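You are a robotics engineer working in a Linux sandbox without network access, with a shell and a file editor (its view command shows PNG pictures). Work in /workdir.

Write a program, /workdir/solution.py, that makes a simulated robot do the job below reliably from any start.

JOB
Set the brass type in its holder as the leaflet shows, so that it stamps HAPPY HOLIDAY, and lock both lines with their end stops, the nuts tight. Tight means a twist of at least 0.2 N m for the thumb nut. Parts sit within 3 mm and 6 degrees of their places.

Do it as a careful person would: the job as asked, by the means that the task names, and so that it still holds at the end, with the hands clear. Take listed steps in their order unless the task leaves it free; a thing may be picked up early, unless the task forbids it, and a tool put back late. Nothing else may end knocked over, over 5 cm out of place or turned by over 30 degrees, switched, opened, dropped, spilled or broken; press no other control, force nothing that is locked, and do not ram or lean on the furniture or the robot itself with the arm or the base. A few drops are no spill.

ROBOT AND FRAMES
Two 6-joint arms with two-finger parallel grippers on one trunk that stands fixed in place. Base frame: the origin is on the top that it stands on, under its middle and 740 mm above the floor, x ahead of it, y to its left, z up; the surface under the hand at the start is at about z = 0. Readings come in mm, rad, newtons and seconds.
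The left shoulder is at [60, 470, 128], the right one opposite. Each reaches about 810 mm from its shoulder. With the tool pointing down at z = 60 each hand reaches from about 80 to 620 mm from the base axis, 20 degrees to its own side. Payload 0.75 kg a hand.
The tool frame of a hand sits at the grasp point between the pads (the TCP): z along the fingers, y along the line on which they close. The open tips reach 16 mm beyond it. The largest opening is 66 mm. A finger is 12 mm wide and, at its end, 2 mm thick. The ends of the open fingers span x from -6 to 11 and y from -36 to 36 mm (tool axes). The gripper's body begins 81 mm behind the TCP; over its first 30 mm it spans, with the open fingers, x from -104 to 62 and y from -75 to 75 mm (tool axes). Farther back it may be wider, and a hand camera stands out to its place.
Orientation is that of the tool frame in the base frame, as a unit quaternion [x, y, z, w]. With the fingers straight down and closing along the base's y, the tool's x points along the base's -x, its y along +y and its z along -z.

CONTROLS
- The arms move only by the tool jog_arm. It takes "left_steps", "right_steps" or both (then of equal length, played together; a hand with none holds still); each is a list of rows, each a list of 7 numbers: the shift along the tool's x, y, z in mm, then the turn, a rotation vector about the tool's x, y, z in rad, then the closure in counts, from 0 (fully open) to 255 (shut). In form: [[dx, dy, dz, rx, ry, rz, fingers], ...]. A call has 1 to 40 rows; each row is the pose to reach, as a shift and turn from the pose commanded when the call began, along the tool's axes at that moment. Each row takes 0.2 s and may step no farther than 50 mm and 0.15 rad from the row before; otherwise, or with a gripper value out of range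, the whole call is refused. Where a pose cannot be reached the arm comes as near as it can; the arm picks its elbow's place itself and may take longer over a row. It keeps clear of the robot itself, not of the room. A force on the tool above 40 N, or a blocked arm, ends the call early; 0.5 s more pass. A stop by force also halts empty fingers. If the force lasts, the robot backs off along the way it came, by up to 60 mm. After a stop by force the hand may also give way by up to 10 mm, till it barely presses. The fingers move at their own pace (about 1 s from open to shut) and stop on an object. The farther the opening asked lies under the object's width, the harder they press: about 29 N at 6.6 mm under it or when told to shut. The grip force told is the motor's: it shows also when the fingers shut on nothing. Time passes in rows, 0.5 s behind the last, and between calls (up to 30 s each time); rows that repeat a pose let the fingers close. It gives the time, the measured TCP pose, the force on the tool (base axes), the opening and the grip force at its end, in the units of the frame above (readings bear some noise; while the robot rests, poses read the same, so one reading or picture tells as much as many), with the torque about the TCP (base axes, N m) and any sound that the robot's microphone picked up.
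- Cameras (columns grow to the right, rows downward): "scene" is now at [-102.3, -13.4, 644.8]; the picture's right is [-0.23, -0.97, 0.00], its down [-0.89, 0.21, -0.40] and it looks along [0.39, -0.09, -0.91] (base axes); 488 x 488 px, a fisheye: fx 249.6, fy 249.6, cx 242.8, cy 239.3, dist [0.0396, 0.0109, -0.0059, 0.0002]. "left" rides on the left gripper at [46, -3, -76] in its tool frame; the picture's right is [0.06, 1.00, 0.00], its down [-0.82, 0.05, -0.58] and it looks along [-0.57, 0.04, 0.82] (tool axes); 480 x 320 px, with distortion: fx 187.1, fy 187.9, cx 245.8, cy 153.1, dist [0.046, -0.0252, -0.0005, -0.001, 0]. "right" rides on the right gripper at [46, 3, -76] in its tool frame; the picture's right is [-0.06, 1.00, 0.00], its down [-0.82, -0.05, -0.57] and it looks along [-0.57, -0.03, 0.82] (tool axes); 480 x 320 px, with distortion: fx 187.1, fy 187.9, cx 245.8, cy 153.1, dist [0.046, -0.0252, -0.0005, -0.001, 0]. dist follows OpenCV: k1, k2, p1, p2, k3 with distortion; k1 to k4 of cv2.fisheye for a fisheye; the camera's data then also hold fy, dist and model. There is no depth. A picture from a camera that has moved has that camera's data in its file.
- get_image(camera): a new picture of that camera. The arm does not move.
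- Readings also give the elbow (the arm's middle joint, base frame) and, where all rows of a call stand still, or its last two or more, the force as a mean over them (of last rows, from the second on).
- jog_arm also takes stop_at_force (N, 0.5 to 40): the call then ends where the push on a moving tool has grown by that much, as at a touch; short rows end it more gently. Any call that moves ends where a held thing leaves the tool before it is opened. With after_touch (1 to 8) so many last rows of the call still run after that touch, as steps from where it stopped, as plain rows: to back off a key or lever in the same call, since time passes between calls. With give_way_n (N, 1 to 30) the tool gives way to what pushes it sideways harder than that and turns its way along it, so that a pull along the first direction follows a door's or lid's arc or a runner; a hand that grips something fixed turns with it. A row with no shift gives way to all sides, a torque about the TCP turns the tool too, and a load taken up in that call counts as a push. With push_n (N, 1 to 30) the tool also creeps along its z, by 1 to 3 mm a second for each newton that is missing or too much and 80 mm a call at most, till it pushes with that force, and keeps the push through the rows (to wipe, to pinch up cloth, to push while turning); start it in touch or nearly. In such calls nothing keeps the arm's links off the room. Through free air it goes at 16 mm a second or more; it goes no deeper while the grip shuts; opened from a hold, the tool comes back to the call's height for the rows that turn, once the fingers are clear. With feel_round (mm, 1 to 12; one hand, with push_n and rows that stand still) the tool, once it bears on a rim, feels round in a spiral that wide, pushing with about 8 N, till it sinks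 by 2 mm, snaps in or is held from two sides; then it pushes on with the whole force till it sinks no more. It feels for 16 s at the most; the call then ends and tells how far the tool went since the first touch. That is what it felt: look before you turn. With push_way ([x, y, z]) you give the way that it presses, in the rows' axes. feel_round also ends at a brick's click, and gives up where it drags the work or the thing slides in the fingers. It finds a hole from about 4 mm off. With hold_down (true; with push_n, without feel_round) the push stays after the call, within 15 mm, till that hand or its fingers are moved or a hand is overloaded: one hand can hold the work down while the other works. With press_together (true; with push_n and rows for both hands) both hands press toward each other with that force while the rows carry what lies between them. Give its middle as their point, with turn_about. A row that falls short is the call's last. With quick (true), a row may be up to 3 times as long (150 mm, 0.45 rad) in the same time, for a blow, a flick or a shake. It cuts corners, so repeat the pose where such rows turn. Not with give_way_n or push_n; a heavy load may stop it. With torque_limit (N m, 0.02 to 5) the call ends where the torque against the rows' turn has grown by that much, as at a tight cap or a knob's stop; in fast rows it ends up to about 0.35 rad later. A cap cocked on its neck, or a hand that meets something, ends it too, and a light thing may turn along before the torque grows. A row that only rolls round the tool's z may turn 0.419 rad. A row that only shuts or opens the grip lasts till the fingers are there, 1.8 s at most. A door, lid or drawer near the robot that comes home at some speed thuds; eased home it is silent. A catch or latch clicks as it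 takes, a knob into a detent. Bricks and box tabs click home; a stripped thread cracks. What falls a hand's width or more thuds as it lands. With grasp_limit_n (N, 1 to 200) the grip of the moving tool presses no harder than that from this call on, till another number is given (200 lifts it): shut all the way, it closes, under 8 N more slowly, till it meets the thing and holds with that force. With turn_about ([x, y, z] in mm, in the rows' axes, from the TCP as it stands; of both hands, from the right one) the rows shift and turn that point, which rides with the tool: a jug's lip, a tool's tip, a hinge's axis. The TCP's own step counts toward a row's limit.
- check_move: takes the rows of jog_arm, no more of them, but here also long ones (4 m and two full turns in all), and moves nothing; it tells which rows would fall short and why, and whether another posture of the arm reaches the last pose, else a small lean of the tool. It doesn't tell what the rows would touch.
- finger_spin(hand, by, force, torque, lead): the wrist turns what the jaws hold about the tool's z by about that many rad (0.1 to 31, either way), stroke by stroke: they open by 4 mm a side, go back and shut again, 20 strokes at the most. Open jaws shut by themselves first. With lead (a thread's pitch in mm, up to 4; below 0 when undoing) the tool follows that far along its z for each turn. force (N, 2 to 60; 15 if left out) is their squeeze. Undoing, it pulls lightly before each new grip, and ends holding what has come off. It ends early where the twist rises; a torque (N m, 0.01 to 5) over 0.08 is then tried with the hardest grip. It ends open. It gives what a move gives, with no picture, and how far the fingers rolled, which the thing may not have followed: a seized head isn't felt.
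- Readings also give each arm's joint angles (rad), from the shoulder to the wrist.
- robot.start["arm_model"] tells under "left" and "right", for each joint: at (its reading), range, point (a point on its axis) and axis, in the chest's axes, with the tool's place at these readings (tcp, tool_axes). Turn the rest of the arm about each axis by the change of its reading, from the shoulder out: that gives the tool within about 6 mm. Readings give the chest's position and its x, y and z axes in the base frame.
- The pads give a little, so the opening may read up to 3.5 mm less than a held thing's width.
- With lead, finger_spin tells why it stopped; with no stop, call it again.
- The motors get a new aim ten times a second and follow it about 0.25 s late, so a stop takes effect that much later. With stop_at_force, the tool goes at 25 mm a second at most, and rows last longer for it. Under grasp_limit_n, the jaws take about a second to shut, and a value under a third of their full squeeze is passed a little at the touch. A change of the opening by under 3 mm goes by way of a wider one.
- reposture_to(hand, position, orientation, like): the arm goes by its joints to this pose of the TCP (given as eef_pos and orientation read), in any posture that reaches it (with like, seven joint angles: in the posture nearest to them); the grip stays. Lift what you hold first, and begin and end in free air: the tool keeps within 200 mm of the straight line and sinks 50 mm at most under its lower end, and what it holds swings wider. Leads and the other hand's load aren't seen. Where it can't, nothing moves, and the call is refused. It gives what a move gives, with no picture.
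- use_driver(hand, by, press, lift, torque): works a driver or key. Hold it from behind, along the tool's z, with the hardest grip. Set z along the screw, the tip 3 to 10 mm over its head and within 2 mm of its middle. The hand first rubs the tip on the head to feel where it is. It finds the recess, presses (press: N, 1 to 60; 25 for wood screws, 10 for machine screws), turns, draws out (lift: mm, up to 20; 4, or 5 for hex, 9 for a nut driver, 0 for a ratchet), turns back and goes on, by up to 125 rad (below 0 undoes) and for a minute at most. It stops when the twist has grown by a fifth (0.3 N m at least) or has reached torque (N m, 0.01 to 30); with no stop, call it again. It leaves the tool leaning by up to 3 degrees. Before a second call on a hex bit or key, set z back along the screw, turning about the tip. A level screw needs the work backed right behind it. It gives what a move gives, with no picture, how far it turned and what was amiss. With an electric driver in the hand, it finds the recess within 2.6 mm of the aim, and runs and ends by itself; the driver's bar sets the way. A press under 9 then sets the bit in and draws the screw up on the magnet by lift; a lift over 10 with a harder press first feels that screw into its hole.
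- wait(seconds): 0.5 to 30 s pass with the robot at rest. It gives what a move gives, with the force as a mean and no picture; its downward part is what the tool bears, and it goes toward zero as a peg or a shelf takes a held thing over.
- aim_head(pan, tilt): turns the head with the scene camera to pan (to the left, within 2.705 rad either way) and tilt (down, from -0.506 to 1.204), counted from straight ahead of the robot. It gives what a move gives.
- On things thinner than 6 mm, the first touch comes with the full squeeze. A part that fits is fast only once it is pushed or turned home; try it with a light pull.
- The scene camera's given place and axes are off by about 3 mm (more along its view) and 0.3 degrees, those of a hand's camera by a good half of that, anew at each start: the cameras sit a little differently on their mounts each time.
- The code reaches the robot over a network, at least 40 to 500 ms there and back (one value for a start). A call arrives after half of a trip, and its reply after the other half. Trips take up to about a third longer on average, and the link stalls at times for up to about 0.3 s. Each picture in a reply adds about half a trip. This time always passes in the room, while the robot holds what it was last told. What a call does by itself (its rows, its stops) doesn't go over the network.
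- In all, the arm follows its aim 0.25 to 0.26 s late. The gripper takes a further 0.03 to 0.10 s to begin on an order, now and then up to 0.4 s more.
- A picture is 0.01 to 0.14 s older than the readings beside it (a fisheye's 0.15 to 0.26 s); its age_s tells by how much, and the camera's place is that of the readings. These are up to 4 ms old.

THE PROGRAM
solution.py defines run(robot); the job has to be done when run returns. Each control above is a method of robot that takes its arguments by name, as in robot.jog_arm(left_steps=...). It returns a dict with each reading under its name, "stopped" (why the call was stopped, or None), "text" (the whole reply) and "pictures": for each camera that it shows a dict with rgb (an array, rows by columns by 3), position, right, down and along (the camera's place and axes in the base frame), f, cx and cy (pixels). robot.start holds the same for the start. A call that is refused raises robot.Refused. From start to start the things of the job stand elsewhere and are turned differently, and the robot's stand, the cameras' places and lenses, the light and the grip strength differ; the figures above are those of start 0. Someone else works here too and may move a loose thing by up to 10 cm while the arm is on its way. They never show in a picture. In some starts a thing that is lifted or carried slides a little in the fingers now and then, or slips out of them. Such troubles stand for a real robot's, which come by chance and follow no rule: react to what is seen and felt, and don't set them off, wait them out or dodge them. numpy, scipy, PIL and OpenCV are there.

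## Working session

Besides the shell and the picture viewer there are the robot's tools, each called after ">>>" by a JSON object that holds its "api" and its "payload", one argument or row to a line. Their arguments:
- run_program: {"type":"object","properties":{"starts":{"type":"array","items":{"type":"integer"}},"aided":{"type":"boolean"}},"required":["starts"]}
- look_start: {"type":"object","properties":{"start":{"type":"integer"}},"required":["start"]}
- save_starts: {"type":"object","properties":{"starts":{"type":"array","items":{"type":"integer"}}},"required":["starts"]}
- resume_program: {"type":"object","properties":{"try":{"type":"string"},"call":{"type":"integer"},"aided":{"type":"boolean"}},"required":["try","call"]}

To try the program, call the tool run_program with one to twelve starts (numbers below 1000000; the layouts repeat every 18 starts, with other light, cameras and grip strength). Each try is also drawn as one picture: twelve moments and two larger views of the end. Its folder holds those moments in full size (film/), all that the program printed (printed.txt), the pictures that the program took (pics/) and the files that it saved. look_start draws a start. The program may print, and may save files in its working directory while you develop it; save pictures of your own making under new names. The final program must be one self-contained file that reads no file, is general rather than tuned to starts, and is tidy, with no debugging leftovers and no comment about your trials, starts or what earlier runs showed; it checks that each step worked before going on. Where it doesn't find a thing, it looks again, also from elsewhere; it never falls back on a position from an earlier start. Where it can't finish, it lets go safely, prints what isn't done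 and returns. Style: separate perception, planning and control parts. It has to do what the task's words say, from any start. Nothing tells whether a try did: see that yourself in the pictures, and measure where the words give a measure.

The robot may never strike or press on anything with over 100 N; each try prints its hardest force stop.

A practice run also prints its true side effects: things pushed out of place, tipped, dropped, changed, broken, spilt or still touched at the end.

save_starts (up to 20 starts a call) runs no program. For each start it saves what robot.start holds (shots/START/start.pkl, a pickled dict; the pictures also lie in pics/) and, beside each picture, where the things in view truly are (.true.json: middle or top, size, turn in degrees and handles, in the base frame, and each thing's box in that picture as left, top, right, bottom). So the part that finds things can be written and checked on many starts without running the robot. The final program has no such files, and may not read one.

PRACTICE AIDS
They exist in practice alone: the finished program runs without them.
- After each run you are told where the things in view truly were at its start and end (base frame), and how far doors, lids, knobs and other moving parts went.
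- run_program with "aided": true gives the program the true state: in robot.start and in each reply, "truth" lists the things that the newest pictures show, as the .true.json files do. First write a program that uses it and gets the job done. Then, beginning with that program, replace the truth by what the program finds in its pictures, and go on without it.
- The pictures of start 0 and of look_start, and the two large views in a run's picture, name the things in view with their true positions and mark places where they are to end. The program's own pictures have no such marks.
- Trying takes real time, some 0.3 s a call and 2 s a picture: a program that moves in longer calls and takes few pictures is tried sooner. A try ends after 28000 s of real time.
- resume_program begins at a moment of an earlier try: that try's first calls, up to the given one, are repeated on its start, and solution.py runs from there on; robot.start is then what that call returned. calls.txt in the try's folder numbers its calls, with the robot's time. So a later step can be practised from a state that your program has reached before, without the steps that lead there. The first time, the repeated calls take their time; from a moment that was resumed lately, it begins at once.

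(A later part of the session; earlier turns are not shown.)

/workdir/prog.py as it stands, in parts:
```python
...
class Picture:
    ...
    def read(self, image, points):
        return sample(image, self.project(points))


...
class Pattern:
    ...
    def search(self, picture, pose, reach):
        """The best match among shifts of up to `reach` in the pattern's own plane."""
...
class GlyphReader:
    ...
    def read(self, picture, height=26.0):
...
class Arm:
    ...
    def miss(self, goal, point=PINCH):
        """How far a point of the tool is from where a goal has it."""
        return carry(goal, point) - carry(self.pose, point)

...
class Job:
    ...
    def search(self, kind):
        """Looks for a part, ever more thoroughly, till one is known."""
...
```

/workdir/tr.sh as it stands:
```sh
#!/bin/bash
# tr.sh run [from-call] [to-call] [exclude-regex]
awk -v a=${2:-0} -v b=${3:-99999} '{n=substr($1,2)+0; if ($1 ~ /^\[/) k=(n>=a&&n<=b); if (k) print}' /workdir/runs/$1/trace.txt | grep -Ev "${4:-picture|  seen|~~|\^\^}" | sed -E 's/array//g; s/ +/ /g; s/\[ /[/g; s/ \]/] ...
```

```bash
cd /workdir; cat crop.py pics.py ed.py; ./tr.sh 021_start42 795 860 "  seen" | cut -c1-150; sed -n '1,3p' runs/021_start42/calls.txt | cut -c1-200; grep -E "^ *(81[0-9]|82[0-3])\b" runs/021_start42/calls.txt | cut -c1-260
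```

```text
import sys,cv2,numpy as np,glob,pics
# crop.py out run cols x0 y0 w h scale calls...
out,run,cols,x0,y0,w,h,sc=sys.argv[1],sys.argv[2],*map(int,sys.argv[3:8]),float(sys.argv[8]); ims=[]
for c in sys.argv[9:]:
    f=pics.files(run)[int(c)]; im=cv2.imread(f)[y0:y0+h,x0:x0+w]
    im=(255*(im/255.)**0.75).astype(np.uint8)
    im=cv2.resize(im,None,fx=sc,fy=sc,interpolation=cv2.INTER_CUBIC); cv2.putText(im,c,(5,20),0,.6,(0,0,255),2); ims.append(im)
while len(ims)%cols: ims.append(ims[0]*0)
cv2.imwrite(out,np.vstack([np.hstack(ims[i:i+cols]) for i in range(0,len(ims),cols)]))
import glob,os,json,pickle,cv2,numpy as np
def files(run):
    calls=[int(l.split()[0]) for l in open(f'/workdir/runs/{run}/calls.txt') if 'get_image' in l]
    fs=sorted((f for f in glob.glob(f'/workdir/runs/{run}/pics/*.png') if not os.path.basename(f).startswith('000')),key=lambda f:int(os.path.basename(f).split('_')[0]))
    return dict(zip(calls[::-1],fs[::-1]))
def load(run,c):
    """HandPicture with the corrected pose that the run had, and the tool pose."""
    import prog
    f=files(run)[c]; d=json.load(open(f[:-4]+'.json')); d['rgb']=cv2.imread(f)[...,::-1]
    if 'scene' in f: return prog.Picture(d)
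    side,op,pose,joints,tool=pickle.load(open(f'/workdir/runs/{run}/pic_{c}.pkl','rb'))
    sp=f'/workdir/runs/{run}/start.pkl'
    st=pickle.load(open(sp if os.path.exists(sp) else open(f'/workdir/runs/{run}/origin.txt').read(),'rb'))
    p=prog.HandPicture(d,side,prog.Chain(st,side),op); p.pose=pose; p.tool=tool
    return p
def path(p): return "/workdir/"+(p if "." in p else "src/%s.py"%p)
def sub(p,*pairs):
    p=path(p); s=open(p).read()
    for a,b in zip(pairs[::2],pairs[1::2]):
        assert s.count(a)==1,(p,a,s.count(a)); s=s.replace(a,b)
    open(p,'w').write(s)
def between(p,first,last,new):
    """Replaces from the start of `first` up to the start of `last`."""
    p=path(p); s=open(p).read(); assert s.count(first)==1,(first,s.count(first)); i=s.index(first); j=s.index(last,i+1) if last else len(s)
    open(p,'w').write(s[:i]+new+s[j:])
[795 1827s] pick left nut standing [250.4 -34.3 12.] yaw 0 way 270 0 0 gap 7 cost 0.0 final
[798 1836s] picture left [249.5 -33.3 85.4] yaw 90
[798 1836s] mark nut 0.94 (([-0.05, -0.03]), '0.0')
[800 1842s] go z 34.0 miss [0.71 -0.66 3.39] [-0.29 0.02 0.07] F [3.1, -8.5, -1.6] op 40.0
[801 1844s] settle [-0.66 -0.71 3.39] -> [0.44 1.06 0.19] [0.07 0.03 0.17] n 1
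[802 1846s] go z 18.0 miss [-0.28 0.47 -0.2] [0.02 0.02 0.32] F [-1.6, 3.8, -4.2] op 40.4
[802 1846s] settle [0.47 0.28 -0.2] -> [0.47 0.28 -0.2] [0.02 0.02 0.32] n 0
[803 1848s] held opening 25.0 hold-plan [0.2 0. 0.15] [0. 0.42 0.]
[806 1853s] picture left [295.2 170.8 60.7] yaw 120
[806 1853s] mark nut 0.87 (([-0.15, -0.97]), '0.0')
[807 1857s] go z 50.6 miss [0.92 1.5 1.17] [-0.02 -0.14 0.1] F [-2.2, 2.8, -1.9] op 24.9
[812 1866s] settle [1.52 -0.92 1.17] -> [-0.29 0.1 -0.42] [0.45 0.48 -0.19] n 5
[813 1868s] go z 42.1 miss [-0.88 -0.27 -4.5] [0.63 0.39 -0.1] F [-1.1, 1.5, 5.0] op 24.5
[813 1868s] inserted 2.0321266278444305
[814 1871s] roll 2.56 0.06 q6 2.72 [-147.13 -23.37 33.96] op 24.7
[816 1876s] roll -5.39 -0.01 q6 -2.66 [-145.41 -24.58 32.87] op 36.8
[817 1878s] go z 40.0 miss [-1.98 -0.68 -2.68] [0.31 0.48 0.01] F [1.1, -1.3, 1.7] op 36.2
[820 1884s] settle [-0.68 1.98 -2.66] -> [0.31 0.72 0.26] [0.07 0.51 0.11] n 3
[821 1885s] MISHAP the nut is not between the fingers
[821 1885s] === checkpoint afresh
[829 1904s] TABLE parts EN unexplained []
[829 1904s] TRUTH []
[832 1916s] picture left [299.6 51.2 96.2] yaw 30
[832 1916s] blocks []
[834 1922s] picture left [320.7 135.4 94.8] yaw 90
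[834 1922s] blocks [('block', '[324.7 175.5 25.] yaw 90', ([26., 12.]))]
[836 1927s] picture left [325.8 175.3 103.7] yaw 120
[839 1938s] picture left [326. 175.2 106.9] yaw -120
[839 1938s] === checkpoint 17 nut
[842 1956s] picture left [302.5 175.3 100.1] yaw 0
[842 1956s] blocks [('block', '[324.2 175.8 30.] yaw 90', ([24., 12.]))]
[848 1987s] picture right [323.4 171.9 55.6] yaw -115
[853 2016s] picture left [327.6 177.1 62.9] yaw 25
[853 2016s] mark nut 0.85 (([0.26, 0.26]), '-0.0')
[855 2025s] picture left [322.8 179.8 63.8] yaw 115
[857 2034s] picture left [319.7 178.5 62.7] yaw 155
[857 2034s] FALLEN 5 [325.2 175.1 32.1] yaw 103 [18.9 11.4 17.1] [0.83 0.33 0.62 1.6]
[857 2034s] EXAMINE [325.21 175.12 38. 1.57]
[857 2034s] MISHAP no way to bring nut to its place
[857 2034s] === checkpoint afresh
1 1.0 s reposture_to
2 1.9 s reposture_to
3 10.6 s jog_arm
810 1862.0 s jog_arm
811 1863.7 s jog_arm
812 1865.6 s jog_arm
813 1867.9 s jog_arm
814 1870.8 s jog_arm
815 1872.2 s jog_arm
816 1876.2 s jog_arm
817 1878.2 s jog_arm
818 1879.9 s jog_arm
819 1882.0 s jog_arm
820 1883.9 s jog_arm
821 1885.4 s jog_arm
822 1886.9 s jog_arm
823 1889.9 s jog_arm
```

```bash
cd /workdir; for r in runs/019_start* runs/021_start* runs/01[5-8]_start*; do b=$(basename $r); [ -f $r/trace.txt ] && awk -v b=$b '/pick .* nut/{n=1} /\] pick/ && !/nut/{n=0} n&&/mark nut/{m=$0} n&&/held opening/{h=$0} n&&/inserted/{i=$NF; k=3; printf "%s ins %.2f", b, i; next} k>0&&/roll/{printf " | %s", substr($0, index($0,"roll")); k--; if(k==2){print ""; k=0}}' $r/trace.txt; done | sed 's/  */ /g' | cut -c1-120
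```

```text
019_start18 ins 0.29 | roll 2.75 0.03 q6 2.65 [-147.15 24.64 32.87] op 24.8
019_start18 ins 0.66 | roll 2.35 -0.01 q6 2.66 [-147.3 -25.55 32.52] op 24.6
019_start19 ins 0.72 | roll 2.90 0.03 q6 2.74 [-146.58 23.88 32.57] op 24.4
019_start19 ins 1.05 | roll 2.98 0.03 q6 2.74 [-146.34 -25.18 32.51] op 25.1
019_start20 ins 1.10 | roll 3.04 0.07 q6 2.70 [-146.07 25.8 31.86] op 24.5
019_start20 ins 1.31 | roll 2.59 0.04 q6 2.70 [-145.63 -24.08 33.45] op 24.5
019_start22 ins 0.74 | roll 2.37 0.07 q6 2.66 [-146.58 24.66 33.45] op 24.2
019_start22 ins 0.74 | roll 2.99 0.08 q6 2.67 [-146.22 -25.35 33.09] op 24.3
019_start25 ins 1.74 | roll 2.91 -0.00 q6 2.73 [-146.12 25.79 34.54] op 24.2
019_start25 ins 1.40 | roll 2.99 0.10 q6 2.73 [-146.31 -24.89 32.14] op 24.5
019_start27 ins 0.75 | roll 2.81 0.00 q6 2.68 [-146.13 25.67 33.89] op 24.1
019_start27 ins 1.38 | roll 2.37 0.06 q6 2.68 [-146.92 -27.84 33.78] op 24.3
019_start28 ins 2.35 | roll 2.53 0.05 q6 2.68 [-146.1 25.07 33.59] op 24.2
019_start28 ins 1.20 | roll 2.61 0.03 q6 2.68 [-145.29 -23.67 32.29] op 24.4
019_start31 ins 0.62 | roll 2.56 0.02 q6 2.77 [-146.16 24.99 32.53] op 24.9
019_start32 ins -1.39 | roll 2.39 -0.00 q6 2.75 [-146.67 24.73 30.29] op 24.7
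019_start32 ins -0.06 | roll 2.47 0.07 q6 2.75 [-145.82 -23.89 31.61] op 24.6
021_start33 ins -0.73 | roll 2.69 0.02 q6 2.64 [-146.18 25.88 32.31] op 24.3
021_start33 ins 0.38 | roll 2.77 0.03 q6 2.63 [-146.92 -25.33 32.22] op 24.6
021_start34 ins 0.50 | roll 2.91 0.08 q6 2.65 [-145.87 26.47 32.11] op 24.4
021_start34 ins 1.18 | roll 2.47 0.01 q6 2.66 [-146.28 -24.58 32.54] op 24.9
021_start35 ins 0.61 | roll 2.52 0.04 q6 2.77 [-145.3 26.81 34.09] op 24.6
021_start35 ins 1.34 | roll 3.13 0.03 q6 2.78 [-145.4 -23.89 32.97] op 24.1
021_start42 ins 2.34 | roll 2.98 -0.00 q6 2.73 [-145.87 25.54 34.33] op 24.2
021_start42 ins 2.03 | roll 2.56 0.06 q6 2.72 [-147.13 -23.37 33.96] op 24.7
021_start42 ins -3.44 | roll 2.56 0.09 q6 2.73 [-146.11 -24.93 29.38] op 24.3
021_start44 ins 1.09 | roll 2.63 0.00 q6 2.71 [-145.34 26.23 32.6 ] op 24.3
021_start44 ins 0.97 | roll 2.74 -0.01 q6 2.71 [-145.9 -24.99 32.43] op 24.1
021_start47 ins 1.58 | roll 2.99 0.07 q6 2.77 [-146.37 25.52 33.76] op 24.1
021_start47 ins 1.62 | roll 2.57 0.02 q6 2.77 [-146.22 -24.92 34.38] op 24.2
021_start49 ins 0.94 | roll 2.55 0.08 q6 2.76 [-146.15 24.83 33.21] op 24.5
021_start49 ins 1.23 | roll 2.65 -0.01 q6 2.77 [-145.64 -23.99 32.61] op 24.8
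```

```bash
cd /workdir; python3 crop.py v/a.png 021_start42 2 0 0 480 320 1.4 798 806 834 836; ls runs/021_start42/film | head -20; grep -v "^$" runs/021_start42/printed.txt | head -20
```

```text
00_0s.png
01_109s.png
02_200s.png
03_417s.png
04_788s.png
05_1206s.png
06_1489s.png
07_2009s.png
08_2549s.png
09_3114s.png
10_3460s.png
11_3770s.png
Setback: the nut is not between the fingers
Setback: no way to bring nut to its place
Setback: the nut does not get tight
Setback: no way to bring nut to its place
SystemExit: dev time cap
calls 1374 sim 3770 real 3901
```

View /workdir/v/a.png

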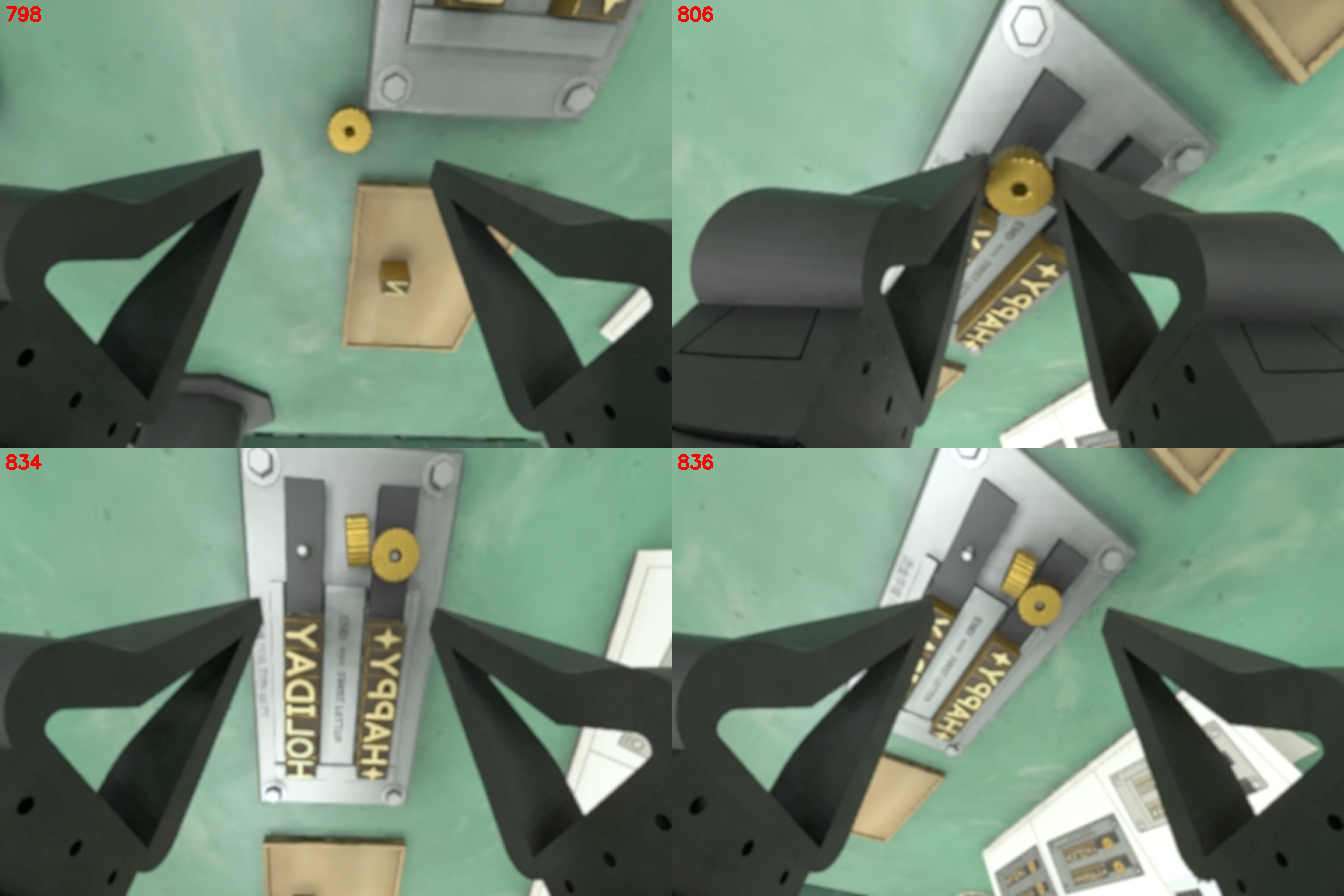

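```bash
cd /workdir; ./tr.sh 021_start42 690 760 "  seen|picture" | cut -c1-130 | head -50; echo ...; ./tr.sh 021_start42 860 1100 "  seen|picture|settle|roll|go z" | cut -c1-170 | head -50
```

```text
[691 1592s] mark stop-set 0.72 (([-0.68, -0.15]), '-0.6')
[691 1592s] === checkpoint 16 nut
[693 1592s] pick left nut standing [245.1 82.3 10.8] yaw -0 way 0 0 0 gap 7 cost 0.0 final
[696 1599s] mark nut 0.96 (([0.45, -0.03]), '0.0')
[698 1605s] go z 32.8 miss [1.91 0.45 0.53] [-0.08 -0.09 0.14] F [-2.2, 5.2, -2.0] op 40.1
[699 1607s] settle [0.44 -1.91 0.53] -> [0.54 -0.19 0.5] [0.39 -0.21 -0.16] n 1
[700 1610s] go z 16.8 miss [2.35 0.53 0.76] [-0.28 -0.03 0.09] F [-1.8, 4.2, -1.5] op 40.1
[705 1619s] settle [0.52 -2.35 0.76] -> [-0.1 0.02 0.21] [0.54 -0.17 0.3] n 5
[706 1620s] held opening 24.3 hold-plan [-0.19 0. -0.02] [0. -0.22 0.]
[709 1626s] mark nut 0.89 (([-0.16, -0.44]), '-0.0')
[710 1629s] go z 50.5 miss [0.67 1.55 1.63] [-0.18 -0.3 0.08] F [-2.7, 1.7, -2.5] op 24.3
[712 1633s] settle [1.58 -0.69 1.65] -> [0.11 -0.14 0.73] [0.3 -0.16 0.25] n 2
[713 1635s] go z 42.0 miss [0.62 -1.34 -4.82] [0.29 0.37 0.08] F [-4.3, 3.8, 2.6] op 24.2
[713 1635s] inserted 2.341503630856497
[714 1638s] roll 2.98 -0.00 q6 2.73 [-145.87 25.54 34.33] op 24.2
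[716 1643s] roll -5.40 -0.08 q6 -2.66 [-146.16 26.14 33.73] op 37.2
[717 1645s] go z 40.0 miss [1.12 0.8 0.89] [-0.05 -0.04 0.36] F [-2.6, 1.0, -1.7] op 37.2
[718 1647s] settle [0.78 -1.13 0.88] -> [-0.31 0.79 0.66] [0.55 0.22 0.06] n 1
[720 1655s] roll 5.40 0.06 q6 2.72 [-145.95 25.02 26.82] op 24.3
[722 1660s] roll -5.40 0.01 q6 -2.67 [-147.06 24.66 27.03] op 37.3
[723 1662s] go z 40.0 miss [0.02 -1.66 -0.82] [0.05 0.18 0.09] F [3.2, -3.0, 0.1] op 37.3
[724 1664s] settle [-1.66 -0.01 -0.82] -> [0.05 0.37 -0.96] [0.29 -0.4 0.06] n 1
[726 1672s] roll 5.40 0.01 q6 2.73 [-146.2 24.79 28.63] op 25.0
[728 1677s] roll -5.40 0.00 q6 -2.67 [-146.59 25.4 28.93] op 37.0
[729 1679s] go z 40.0 miss [1.34 0.51 0.79] [-0.17 -0.13 0.04] F [0.1, 1.8, -1.2] op 37.0
[731 1683s] settle [0.51 -1.35 0.78] -> [-0.45 -0.37 0.77] [0.22 0.02 0.15] n 2
[733 1694s] roll 5.40 0.09 q6 2.73 [-145.96 24.67 27.13] op 24.9
[735 1699s] roll -5.40 0.01 q6 -2.66 [-147.1 24.84 27.32] op 37.2
[736 1701s] go z 40.0 miss [-0.35 -0.74 -1.21] [-0.08 0.21 0.28] F [4.0, -3.7, -0.3] op 37.2
[736 1701s] settle [-0.75 0.35 -1.21] -> [-0.75 0.35 -1.21] [-0.08 0.21 0.28] n 0
[738 1710s] roll 5.40 -0.00 q6 2.73 [-145.8 25.36 28.32] op 24.3
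[740 1715s] roll -5.40 -0.04 q6 -2.66 [-145.89 25.77 28.52] op 37.3
[741 1717s] go z 40.0 miss [1.66 2.09 1.2] [-0.33 -0.39 0.25] F [-2.6, 3.0, -1.7] op 37.3
[743 1721s] settle [2.07 -1.67 1.18] -> [0.03 0.02 0.78] [0.21 0.14 0.05] n 2
[745 1729s] roll 5.40 0.11 q6 2.72 [-145.55 25.08 26.93] op 24.5
[747 1734s] roll -5.40 -0.04 q6 -2.66 [-146.77 25.25 27.43] op 37.3
[748 1736s] go z 40.0 miss [-0.17 -1.14 -0.82] [-0.02 0.13 0.17] F [3.1, -4.2, -0.1] op 37.3
[748 1736s] settle [-1.15 0.17 -0.82] -> [-1.15 0.17 -0.82] [-0.02 0.13 0.17] n 0
[750 1745s] roll 5.40 0.04 q6 2.72 [-145.57 25.78 28.33] op 24.6
[752 1750s] roll -5.39 0.04 q6 -2.66 [-146.73 25.45 28.51] op 37.5
[753 1752s] go z 40.0 miss [-0.2 -0.02 -0.63] [0.08 0.01 0.11] F [-0.3, 0.5, -1.5] op 37.5
[753 1752s] settle [-0.03 0.2 -0.62] -> [-0.03 0.2 -0.62] [0.08 0.01 0.11] n 0
[755 1761s] roll 5.40 0.04 q6 2.72 [-145.92 24.96 28.21] op 24.7
[757 1766s] roll -5.40 -0.05 q6 -2.67 [-146.19 25.55 28.42] op 37.0
[758 1768s] go z 40.0 miss [0.03 0.2 -0.32] [-0.06 -0.02 0.2] F [-0.5, 1.7, -1.1] op 37.0
[758 1768s] settle [0.19 -0.03 -0.32] -> [0.19 -0.03 -0.32] [-0.06 -0.02 0.2] n 0
[760 1771s] REPLY jog_arm stopped in row 4 (left hand): the torque grew by the amount asked; the commanded pose is now the measure
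[760 1771s] roll 5.40 None q6 -1.91 [-145.5 24.44 28.52] op 24.3
...
[862 2050s] TABLE parts EN unexplained []
[862 2050s] TRUTH []
[865 2061s] blocks []
[867 2068s] blocks [('block', '[325.2 175.3 24.9] yaw 90', ([26., 12.]))]
[872 2083s] === checkpoint 17 nut
[875 2102s] blocks [('block', '[324.9 175.1 30.] yaw -85', ([24., 12.]))]
[893 2177s] mark nut 0.85 (([0.39, 0.41]), '-0.0')
[893 2177s] FALLEN 5 [324.6 174.4 32.6] yaw 93 [18.2 10.4 17.6] [1.19 0.32 0.55 1.45]
[893 2177s] EXAMINE [324.58 174.41 38. 1.57]
[893 2177s] pick left block lying [324.6 174.4 32.6] yaw 93 way 90 12 0 gap 7 cost 1.0 relay [220. 160. 17.6] yaw -150
[902 2198s] held opening 24.6 hold-plan [-0.19 0. 1.19] [-0. -0.31 0.]
[911 2218s] === checkpoint 17 nut
[921 2252s] TABLE parts EN unexplained [('block', ([222., 164.]))]
[921 2252s] TRUTH []
[930 2291s] blocks [('block', '[222.5 161.6 15.] yaw 29', ([18., 13.]))]
[943 2351s] FALLEN 5 [219.5 159.6 21.5] yaw 121 [12. 18.7 21.5] [1.09 1.03 1.15 1.1]
[943 2351s] EXAMINE [219.5 159.59 23. 0.]
[945 2351s] pick left block lying [219.5 159.6 21.5] yaw 121 way 90 0 0 gap 7 cost 0.0 relay [220. 220. 21.5] yaw -150
[955 2374s] held opening 11.1 hold-plan [-0.1 0. 0.45] [-0. -0.14 0.]
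[964 2396s] === checkpoint 17 nut
[974 2421s] TABLE parts EN unexplained [('block', ([222., 226.]))]
[974 2421s] TRUTH []
[983 2460s] blocks [('block', '[219.7 219.9 15.] yaw -60', ([26., 14.]))]
[993 2500s] FALLEN 5 [220.5 220.6 22.7] yaw 30 [11.6 18.6 22.7] [1.4 1.12 0.78 0.87]
[993 2500s] EXAMINE [220.5 220.63 23. 0.]
[994 2500s] pick left block lying [220.5 220.6 22.7] yaw 30 way 180 -42 0 gap 7 cost 3.5 relay [180. 158.7 12.8] yaw 90
[1000 2514s] held opening 24.3 hold-plan [-1.09 0. -0.24] [0. -0.31 0.]
[1011 2538s] mark nut 0.88 (([0.03, -0.22]), '0.0')
[1011 2538s] === checkpoint 17 nut
[1013 2538s] pick left nut standing [180. 168.2 12.] yaw 90 way 210 0 0 gap 7 cost 0.0 final
[1016 2544s] mark nut 0.94 (([-0.21, 0.02]), '0.0')
[1020 2553s] held opening 24.3 hold-plan [0.02 0. 0.03] [0. 0.04 0.]
[1023 2558s] mark nut 0.83 (([0.46, 0.44]), '-0.0')
[1026 2565s] inserted -3.440019220622247
[1093 2747s] MISHAP the nut does not get tight
[1093 2747s] === checkpoint afresh
```

```bash
cd /workdir; grep -E "^\[(79[0-9]|80[0-9]|82[0-9]|83[0-9]) .*seen" runs/021_start42/trace.txt | cut -c1-200; ls runs/021_start42 | grep -v -E "^(pic_|ck_|table_|fallen_)"; cat x_nut.py | head -40
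```

```text
[793 1827s]   seen  parts 3 unexpl 0 words 76 off [ 0.26 -0.11 -0.12 -1.37  0.11 -1.62] [ 1.19 -1.56 -2.1 ] holder [320.37  23.  ] -90.16
[798 1836s]   seen (nut) parts 3 unexpl 0 words 76 off [ 0.24 -0.1  -0.13 -1.37  0.12 -1.62] [ 1.2  -1.55 -2.09] holder [320.24  22.88] -90.17
[832 1916s]   seen  parts 2 unexpl 0 words 82 off [ 0.24 -0.07 -0.15 -1.37  0.1  -1.63] [ 1.17 -1.51 -2.29] holder [320.32  22.75] -90.18
[834 1922s]   seen  parts 2 unexpl 0 words 85 off [ 0.24 -0.07 -0.16 -1.37  0.11 -1.62] [ 1.13 -1.51 -2.25] holder [320.34  22.73] -90.18
[836 1927s]   seen  parts 2 unexpl 1 words 86 off [ 0.24 -0.06 -0.16 -1.37  0.11 -1.63] [ 1.11 -1.53 -2.25] holder [320.36  22.7 ] -90.17
[839 1938s]   seen E parts 2 unexpl 1 words 86 off [ 0.24 -0.06 -0.16 -1.38  0.09 -1.63] [ 1.03 -1.52 -2.28] holder [320.39  22.63] -90.17
calls.txt
film
film.png
pics
printed.txt
solution.py
start.pkl
trace.txt
def roll(arm, angle, sink=0.0, step=0.4, **opt):
    n=int(np.ceil(abs(angle)/step))
    rows=[[0,0,sink*k/n,0,0,angle*k/n,arm.closure] for k in range(1,n+1)]
    j0=arm.joints.copy()
    rep=arm.robot.jog_arm(**{arm.side+'_steps':rows+[rows[-1]]*2},**opt); arm._note(rep)
    arm.command=arm.command@level(0,0,sink,angle)
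    T('roll %.2f got %.3f'%(angle,arm.joints[5]-j0[5]),'q6 %.2f'%arm.joints[5],'lag',np.degrees(wrap(arm.chain.joints(arm.command)-arm.joints)),'F',rep[arm.side+'_contact_force'],'M',rep[arm.side+'_ft_torque'],'op',arm.opening,'pos',carry(inverse(job.atlas.holder.pose),carry(arm.pose,(0,0,12))))
    return rep
def set_nut(self, move, grasp, slot):
    arm=self.arms[move.side]; A=self.atlas
    def tool_at(z,q6):
        t=tool_pose(A.holder.pose@raised(slot.place,z),grasp)
        c=frame((0,0,0))
        for _ in range(2):
            t=tool_pose(A.holder.pose@raised(slot.place,z)@c,grasp)
            c=c@level(0,0,0,wrap(arm.chain.joints(t)[5]-q6))
        return tool_pose(A.holder.pose@raised(slot.place,z)@c,grasp)
    Q=2.6
    self.travel(move.side,tool_at(22,-Q))
    grasp=self.checked_hold(move,grasp)
    foot=carry(grasp.hold,(0,0,-12))
    arm.go(tool_at(10,-Q),5); arm.settle(tool_at(10,-Q),foot,.25)
    arm.go(tool_at(3,-Q),2)
    T('down', carry(inverse(A.holder.pose),carry(arm.pose,grasp.hold[:3,3])))
    z=6
    for i in range(9):
        rep=roll(arm,2*Q,0.8,0.41,torque_limit=0.12); z-=0.83
        if rep['stopped']:
            arm.lose_command(); break
        arm.set_fingers(40)
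        roll(arm,-2*Q)
        arm.go(tool_at(z-1,-Q))
        arm.set_fingers(0)
    arm.set_fingers(44); self.rise(move.side); arm.picture()
    T('truth',[t['centre']+[t['yaw']] for t in R.truth if 'nut' in t['name']])
    self.travel(move.side,tool_at(22,-1)); arm.go(tool_at(-1,-1),4); arm.settle(tool_at(-1,-1),foot,.6); arm.set_fingers(0)
    for k in range(24):
        roll(arm,0.03,0,0.015)
        if k%6==5:
            arm.picture(); T('truth',[t['centre']+[t['yaw']] for t in R.truth if 'nut' in t['name']])
```

```bash
cd /workdir; cat > t47.py <<'E'
import glob,re,sys
for r in sorted(sum((glob.glob('runs/%s_start*'%b) for b in sys.argv[1:]),[])):
    L=open(r+'/trace.txt').read().split('\n'); nut=False; cur=None; mk=None; st=None
    for l in L:
        if '] pick ' in l: nut=' nut ' in l; side=l.split()[3]
        if nut and 'mark nut' in l: mk=l.split('mark nut')[1]
        if nut and ' go z' in l: go=l.split('miss(holder axes)')[1]
        if nut and 'inserted' in l and 'None' not in l: cur=dict(ins=float(l.split()[-1]),tot=0,mk=mk,go=go,first=None)
        m=re.search(r'roll (\S+) (\S+) q6 (\S+) \[(.*)\]',l)
        if m and cur:
            a=float(m[1])
            if cur['first'] is None: cur['first']=a; cur['p']=m[4]
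            if m[2]=='None':
                cur['tot']+=float(m[3])+2.66
                print(r[5:],side,'ins %5.2f'%cur['ins'],'tot %.1f'%cur['tot'],'first %.1f'%cur['first'],re.sub(r'\s+',' ',cur['p']),'|',re.sub(r'\s+|array',' ',cur['mk'])[:32],'|',re.sub(r'\s+',' ',cur['go'])[:70]); cur=None
            elif a>0: cur['tot']+=a
E
python3 t47.py 019 021 | sort -k4 -n
```

```text
019_start32 left ins -1.39 tot 37.9 first 2.4 -146.67 24.73 30.29 |  0.79 ( ([ 0.49, -0.11]), '-0.0' |  [-0.23 -0.5 -1.11] [-0.11 0.06 0.05] F [0.2, -0.2, 3.8] op 24.8
021_start33 left ins -0.73 tot 37.8 first 2.7 -146.18 25.88 32.31 |  0.80 ( ([0.21, 0.03]), '-0.0') |  [ 1.21 0.19 -1.77] [-0.09 0.04 -0. ] F [-0.2, 1.8, 2.4] op 24.3
019_start32 left ins -0.06 tot 38.0 first 2.5 -145.82 -23.89 31.61 |  0.84 ( ([0.4 , 0.44]), '-0.0') |  [ 0.27 -0.01 -2.44] [-0.12 0.14 0.3 ] F [0.6, -0.5, 6.3] op 24.6
019_start18 left ins  0.29 tot 37.9 first 2.8 -147.15 24.64 32.87 |  0.81 ( ([-0.07, 0.41]), '-0.0') |  [ 0.33 -0.37 -2.79] [0.09 0.15 0.06] F [-1.6, 0.9, 3.1] op 25.1
021_start33 left ins  0.38 tot 37.7 first 2.8 -146.92 -25.33 32.22 |  0.85 ( ([-0.06, 0.15]), '0.0') |  [ 0.11 -0.05 -2.87] [0.25 0.05 0.36] F [-2.4, 4.0, 0.6] op 24.5
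021_start34 left ins  0.50 tot 37.9 first 2.9 -145.87 26.47 32.11 |  0.87 ( ([ 0.22, -0.55]), '0.0') |  [ 0.25 0.59 -2.99] [0.03 0.22 0.3 ] F [2.4, -0.7, 7.7] op 24.4
021_start35 left ins  0.61 tot 38.0 first 2.5 -145.3 26.81 34.09 |  0.81 ( ([ 0.7 , -0.02]), '-0.0' |  [ 1.04 0.14 -3.12] [-0.14 -0.13 -0.08] F [-0.6, 1.0, 3.8] op 24.9
019_start31 left ins  0.62 tot 3.8 first 2.6 -146.16 24.99 32.53 |  0.84 ( ([ 0.81, -0.2 ]), '-0.0' |  [ 0.3 -0.16 -3.12] [-0.06 0.08 -0.26] F [-1.4, 1.9, 5.1] op 24.9
019_start18 left ins  0.66 tot 21.8 first 2.4 -147.3 -25.55 32.52 |  0.72 ( ([0.3 , 0.56]), '-0.0') |  [ 0.41 -0. -3.15] [ 0.39 0.14 -0.36] F [-3.3, 6.4, 1.8] op 24.6
019_start19 left ins  0.72 tot 37.9 first 2.9 -146.58 23.88 32.57 |  0.86 ( ([-0.23, -0.08]), '0.0') |  [-0.45 -0.37 -3.21] [0.13 0.24 0.21] F [0.5, -1.5, 6.0] op 24.4
019_start22 left ins  0.74 tot 37.8 first 3.0 -146.22 -25.35 33.09 |  0.87 ( ([ 0.04, -0.2 ]), '0.0') |  [-0.61 -1.24 -3.23] [ 0.1 0.33 -0.04] F [-3.2, 2.3, 4.7] op 24.3
019_start22 left ins  0.74 tot 37.9 first 2.4 -146.58 24.66 33.45 |  0.80 ( ([0.23, 0.45]), '0.0') |  [-0.79 -0.89 -3.22] [0.23 0.18 0.09] F [-3.4, 3.8, 3.4] op 24.2
019_start27 left ins  0.75 tot 38.0 first 2.8 -146.13 25.67 33.89 |  0.81 ( ([0.11, 0.07]), '0.0') |  [ 0.64 1.28 -3.24] [0.09 0.21 0.1 ] F [-6.2, 5.5, 3.1] op 24.2
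021_start49 left ins  0.94 tot 6.9 first 2.5 -146.15 24.83 33.21 |  0.80 ( ([ 1.03, -0.65]), '0.0') |  [-0.58 -1. -3.43] [0.2 0.04 0.19] F [-3.8, 3.9, 2.7] op 24.5
021_start44 left ins  0.97 tot 29.7 first 2.7 -145.9 -24.99 32.43 |  0.80 ( ([ 0.02, -0.31]), '-0.0' |  [-0.29 0.05 -3.47] [0. 0.22 0.22] F [-0.6, 0.9, 8.4] op 24.1
019_start19 left ins  1.05 tot 38.1 first 3.0 -146.34 -25.18 32.51 |  0.85 ( ([-0.42, 0.1 ]), '0.0') |  [-0.05 0.48 -3.54] [0.16 0.06 0.15] F [-5.3, 5.2, -1.2] op 25.1
021_start44 left ins  1.09 tot 23.0 first 2.6 -145.34 26.23 32.6  |  0.81 ( ([ 0.59, -0.34]), '0.0') |  [ 1.35 0.67 -3.58] [-0. 0.34 0.32] F [-5.1, 7.9, 6.0] op 24.3
019_start20 left ins  1.10 tot 37.9 first 3.0 -146.07 25.8 31.86 |  0.84 ( ([ 0.59, -1.11]), '0.0') |  [-0.27 -0.13 -3.58] [-0.03 0.35 0.02] F [-6.7, 8.1, -1.5] op 24.4
021_start34 left ins  1.18 tot 7.4 first 2.5 -146.28 -24.58 32.54 |  0.82 ( ([0.65, 0.27]), '0.0') |  [ 0.55 -0.17 -3.67] [0.14 0.21 0.21] F [-2.6, 2.4, 4.5] op 24.9
019_start28 left ins  1.20 tot 38.0 first 2.6 -145.29 -23.67 32.29 |  0.83 ( ([ 0.2 , -0.83]), '0.0') |  [ 0.67 0. -3.69] [0.3 0.17 0.07] F [-3.8, 6.1, 1.1] op 24.9
021_start49 left ins  1.23 tot 7.9 first 2.6 -145.64 -23.99 32.61 |  0.78 ( ([0.25, 0.51]), '-0.0') |  [ 0.14 -0.26 -3.7 ] [ 0.39 0.29 -0.19] F [-2.0, 3.5, 3.7] op 24.8
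019_start20 left ins  1.31 tot 37.8 first 2.6 -145.63 -24.08 33.45 |  0.79 ( ([ 0.06, -0.55]), '-0.0' |  [-0.11 0.08 -3.8 ] [0.14 0.14 0. ] F [-3.7, 5.1, 3.5] op 24.5
021_start35 left ins  1.34 tot 37.9 first 3.1 -145.4 -23.89 32.97 |  0.85 ( ([-0.08, -0.31]), '0.0') |  [-0.05 0.39 -3.83] [ 0.15 0.08 -0.01] F [-2.1, 2.6, 3.7] op 24.1
019_start27 left ins  1.38 tot 37.8 first 2.4 -146.92 -27.84 33.78 |  0.77 ( ([0.56, 0.13]), '-0.0') |  [-1.57 -0.84 -3.88] [0.14 0.13 0.2 ] F [1.8, -1.0, 6.7] op 24.7
019_start25 left ins  1.40 tot 22.4 first 3.0 -146.31 -24.89 32.14 |  0.84 ( ([0.24, 0.35]), '-0.0') |  [ 0.02 -0.13 -3.89] [ 0.28 0.11 -0.17] F [-6.3, 6.4, 0.9] op 24.6
021_start47 left ins  1.58 tot 15.7 first 3.0 -146.37 25.52 33.76 |  0.84 ( ([ 0.31, -0.67]), '-0.0' |  [ 0.13 0.06 -4.07] [0.22 0.17 0.2 ] F [-4.4, 4.8, 4.1] op 24.1
021_start47 left ins  1.62 tot 31.2 first 2.6 -146.22 -24.92 34.38 |  0.79 ( ([ 0.54, -0.06]), '-0.0' |  [ 0.01 -0.19 -4.1 ] [0.13 0.35 0.12] F [-2.0, 3.9, 5.2] op 24.2
019_start25 left ins  1.74 tot 38.0 first 2.9 -146.12 25.79 34.54 |  0.84 ( ([0.24, 0.21]), '0.0') |  [ 0.33 -0.12 -4.24] [0.02 0.02 0.12] F [-3.4, 2.9, 4.5] op 24.2
021_start42 left ins  2.34 tot 41.5 first 3.0 -145.87 25.54 34.33 |  0.89 ( ([-0.16, -0.44]), '-0.0' |  [ 0.62 -1.34 -4.82] [0.29 0.37 0.08] F [-4.3, 3.8, 2.6] op 24.2
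019_start28 left ins  2.35 tot 12.6 first 2.5 -146.1 25.07 33.59 |  0.80 ( ([-0.19, -1.35]), '-0.0' |  [-0.35 -0.39 -4.82] [0.34 0.49 0.13] F [-4.8, 5.4, 0.2] op 24.2
```

```bash
cd /workdir; python3 crop.py v/a.png 021_start42 4 200 60 100 100 3.4 696 709 798 806 1011 1016 1023 993
```

```text
(no output)
```

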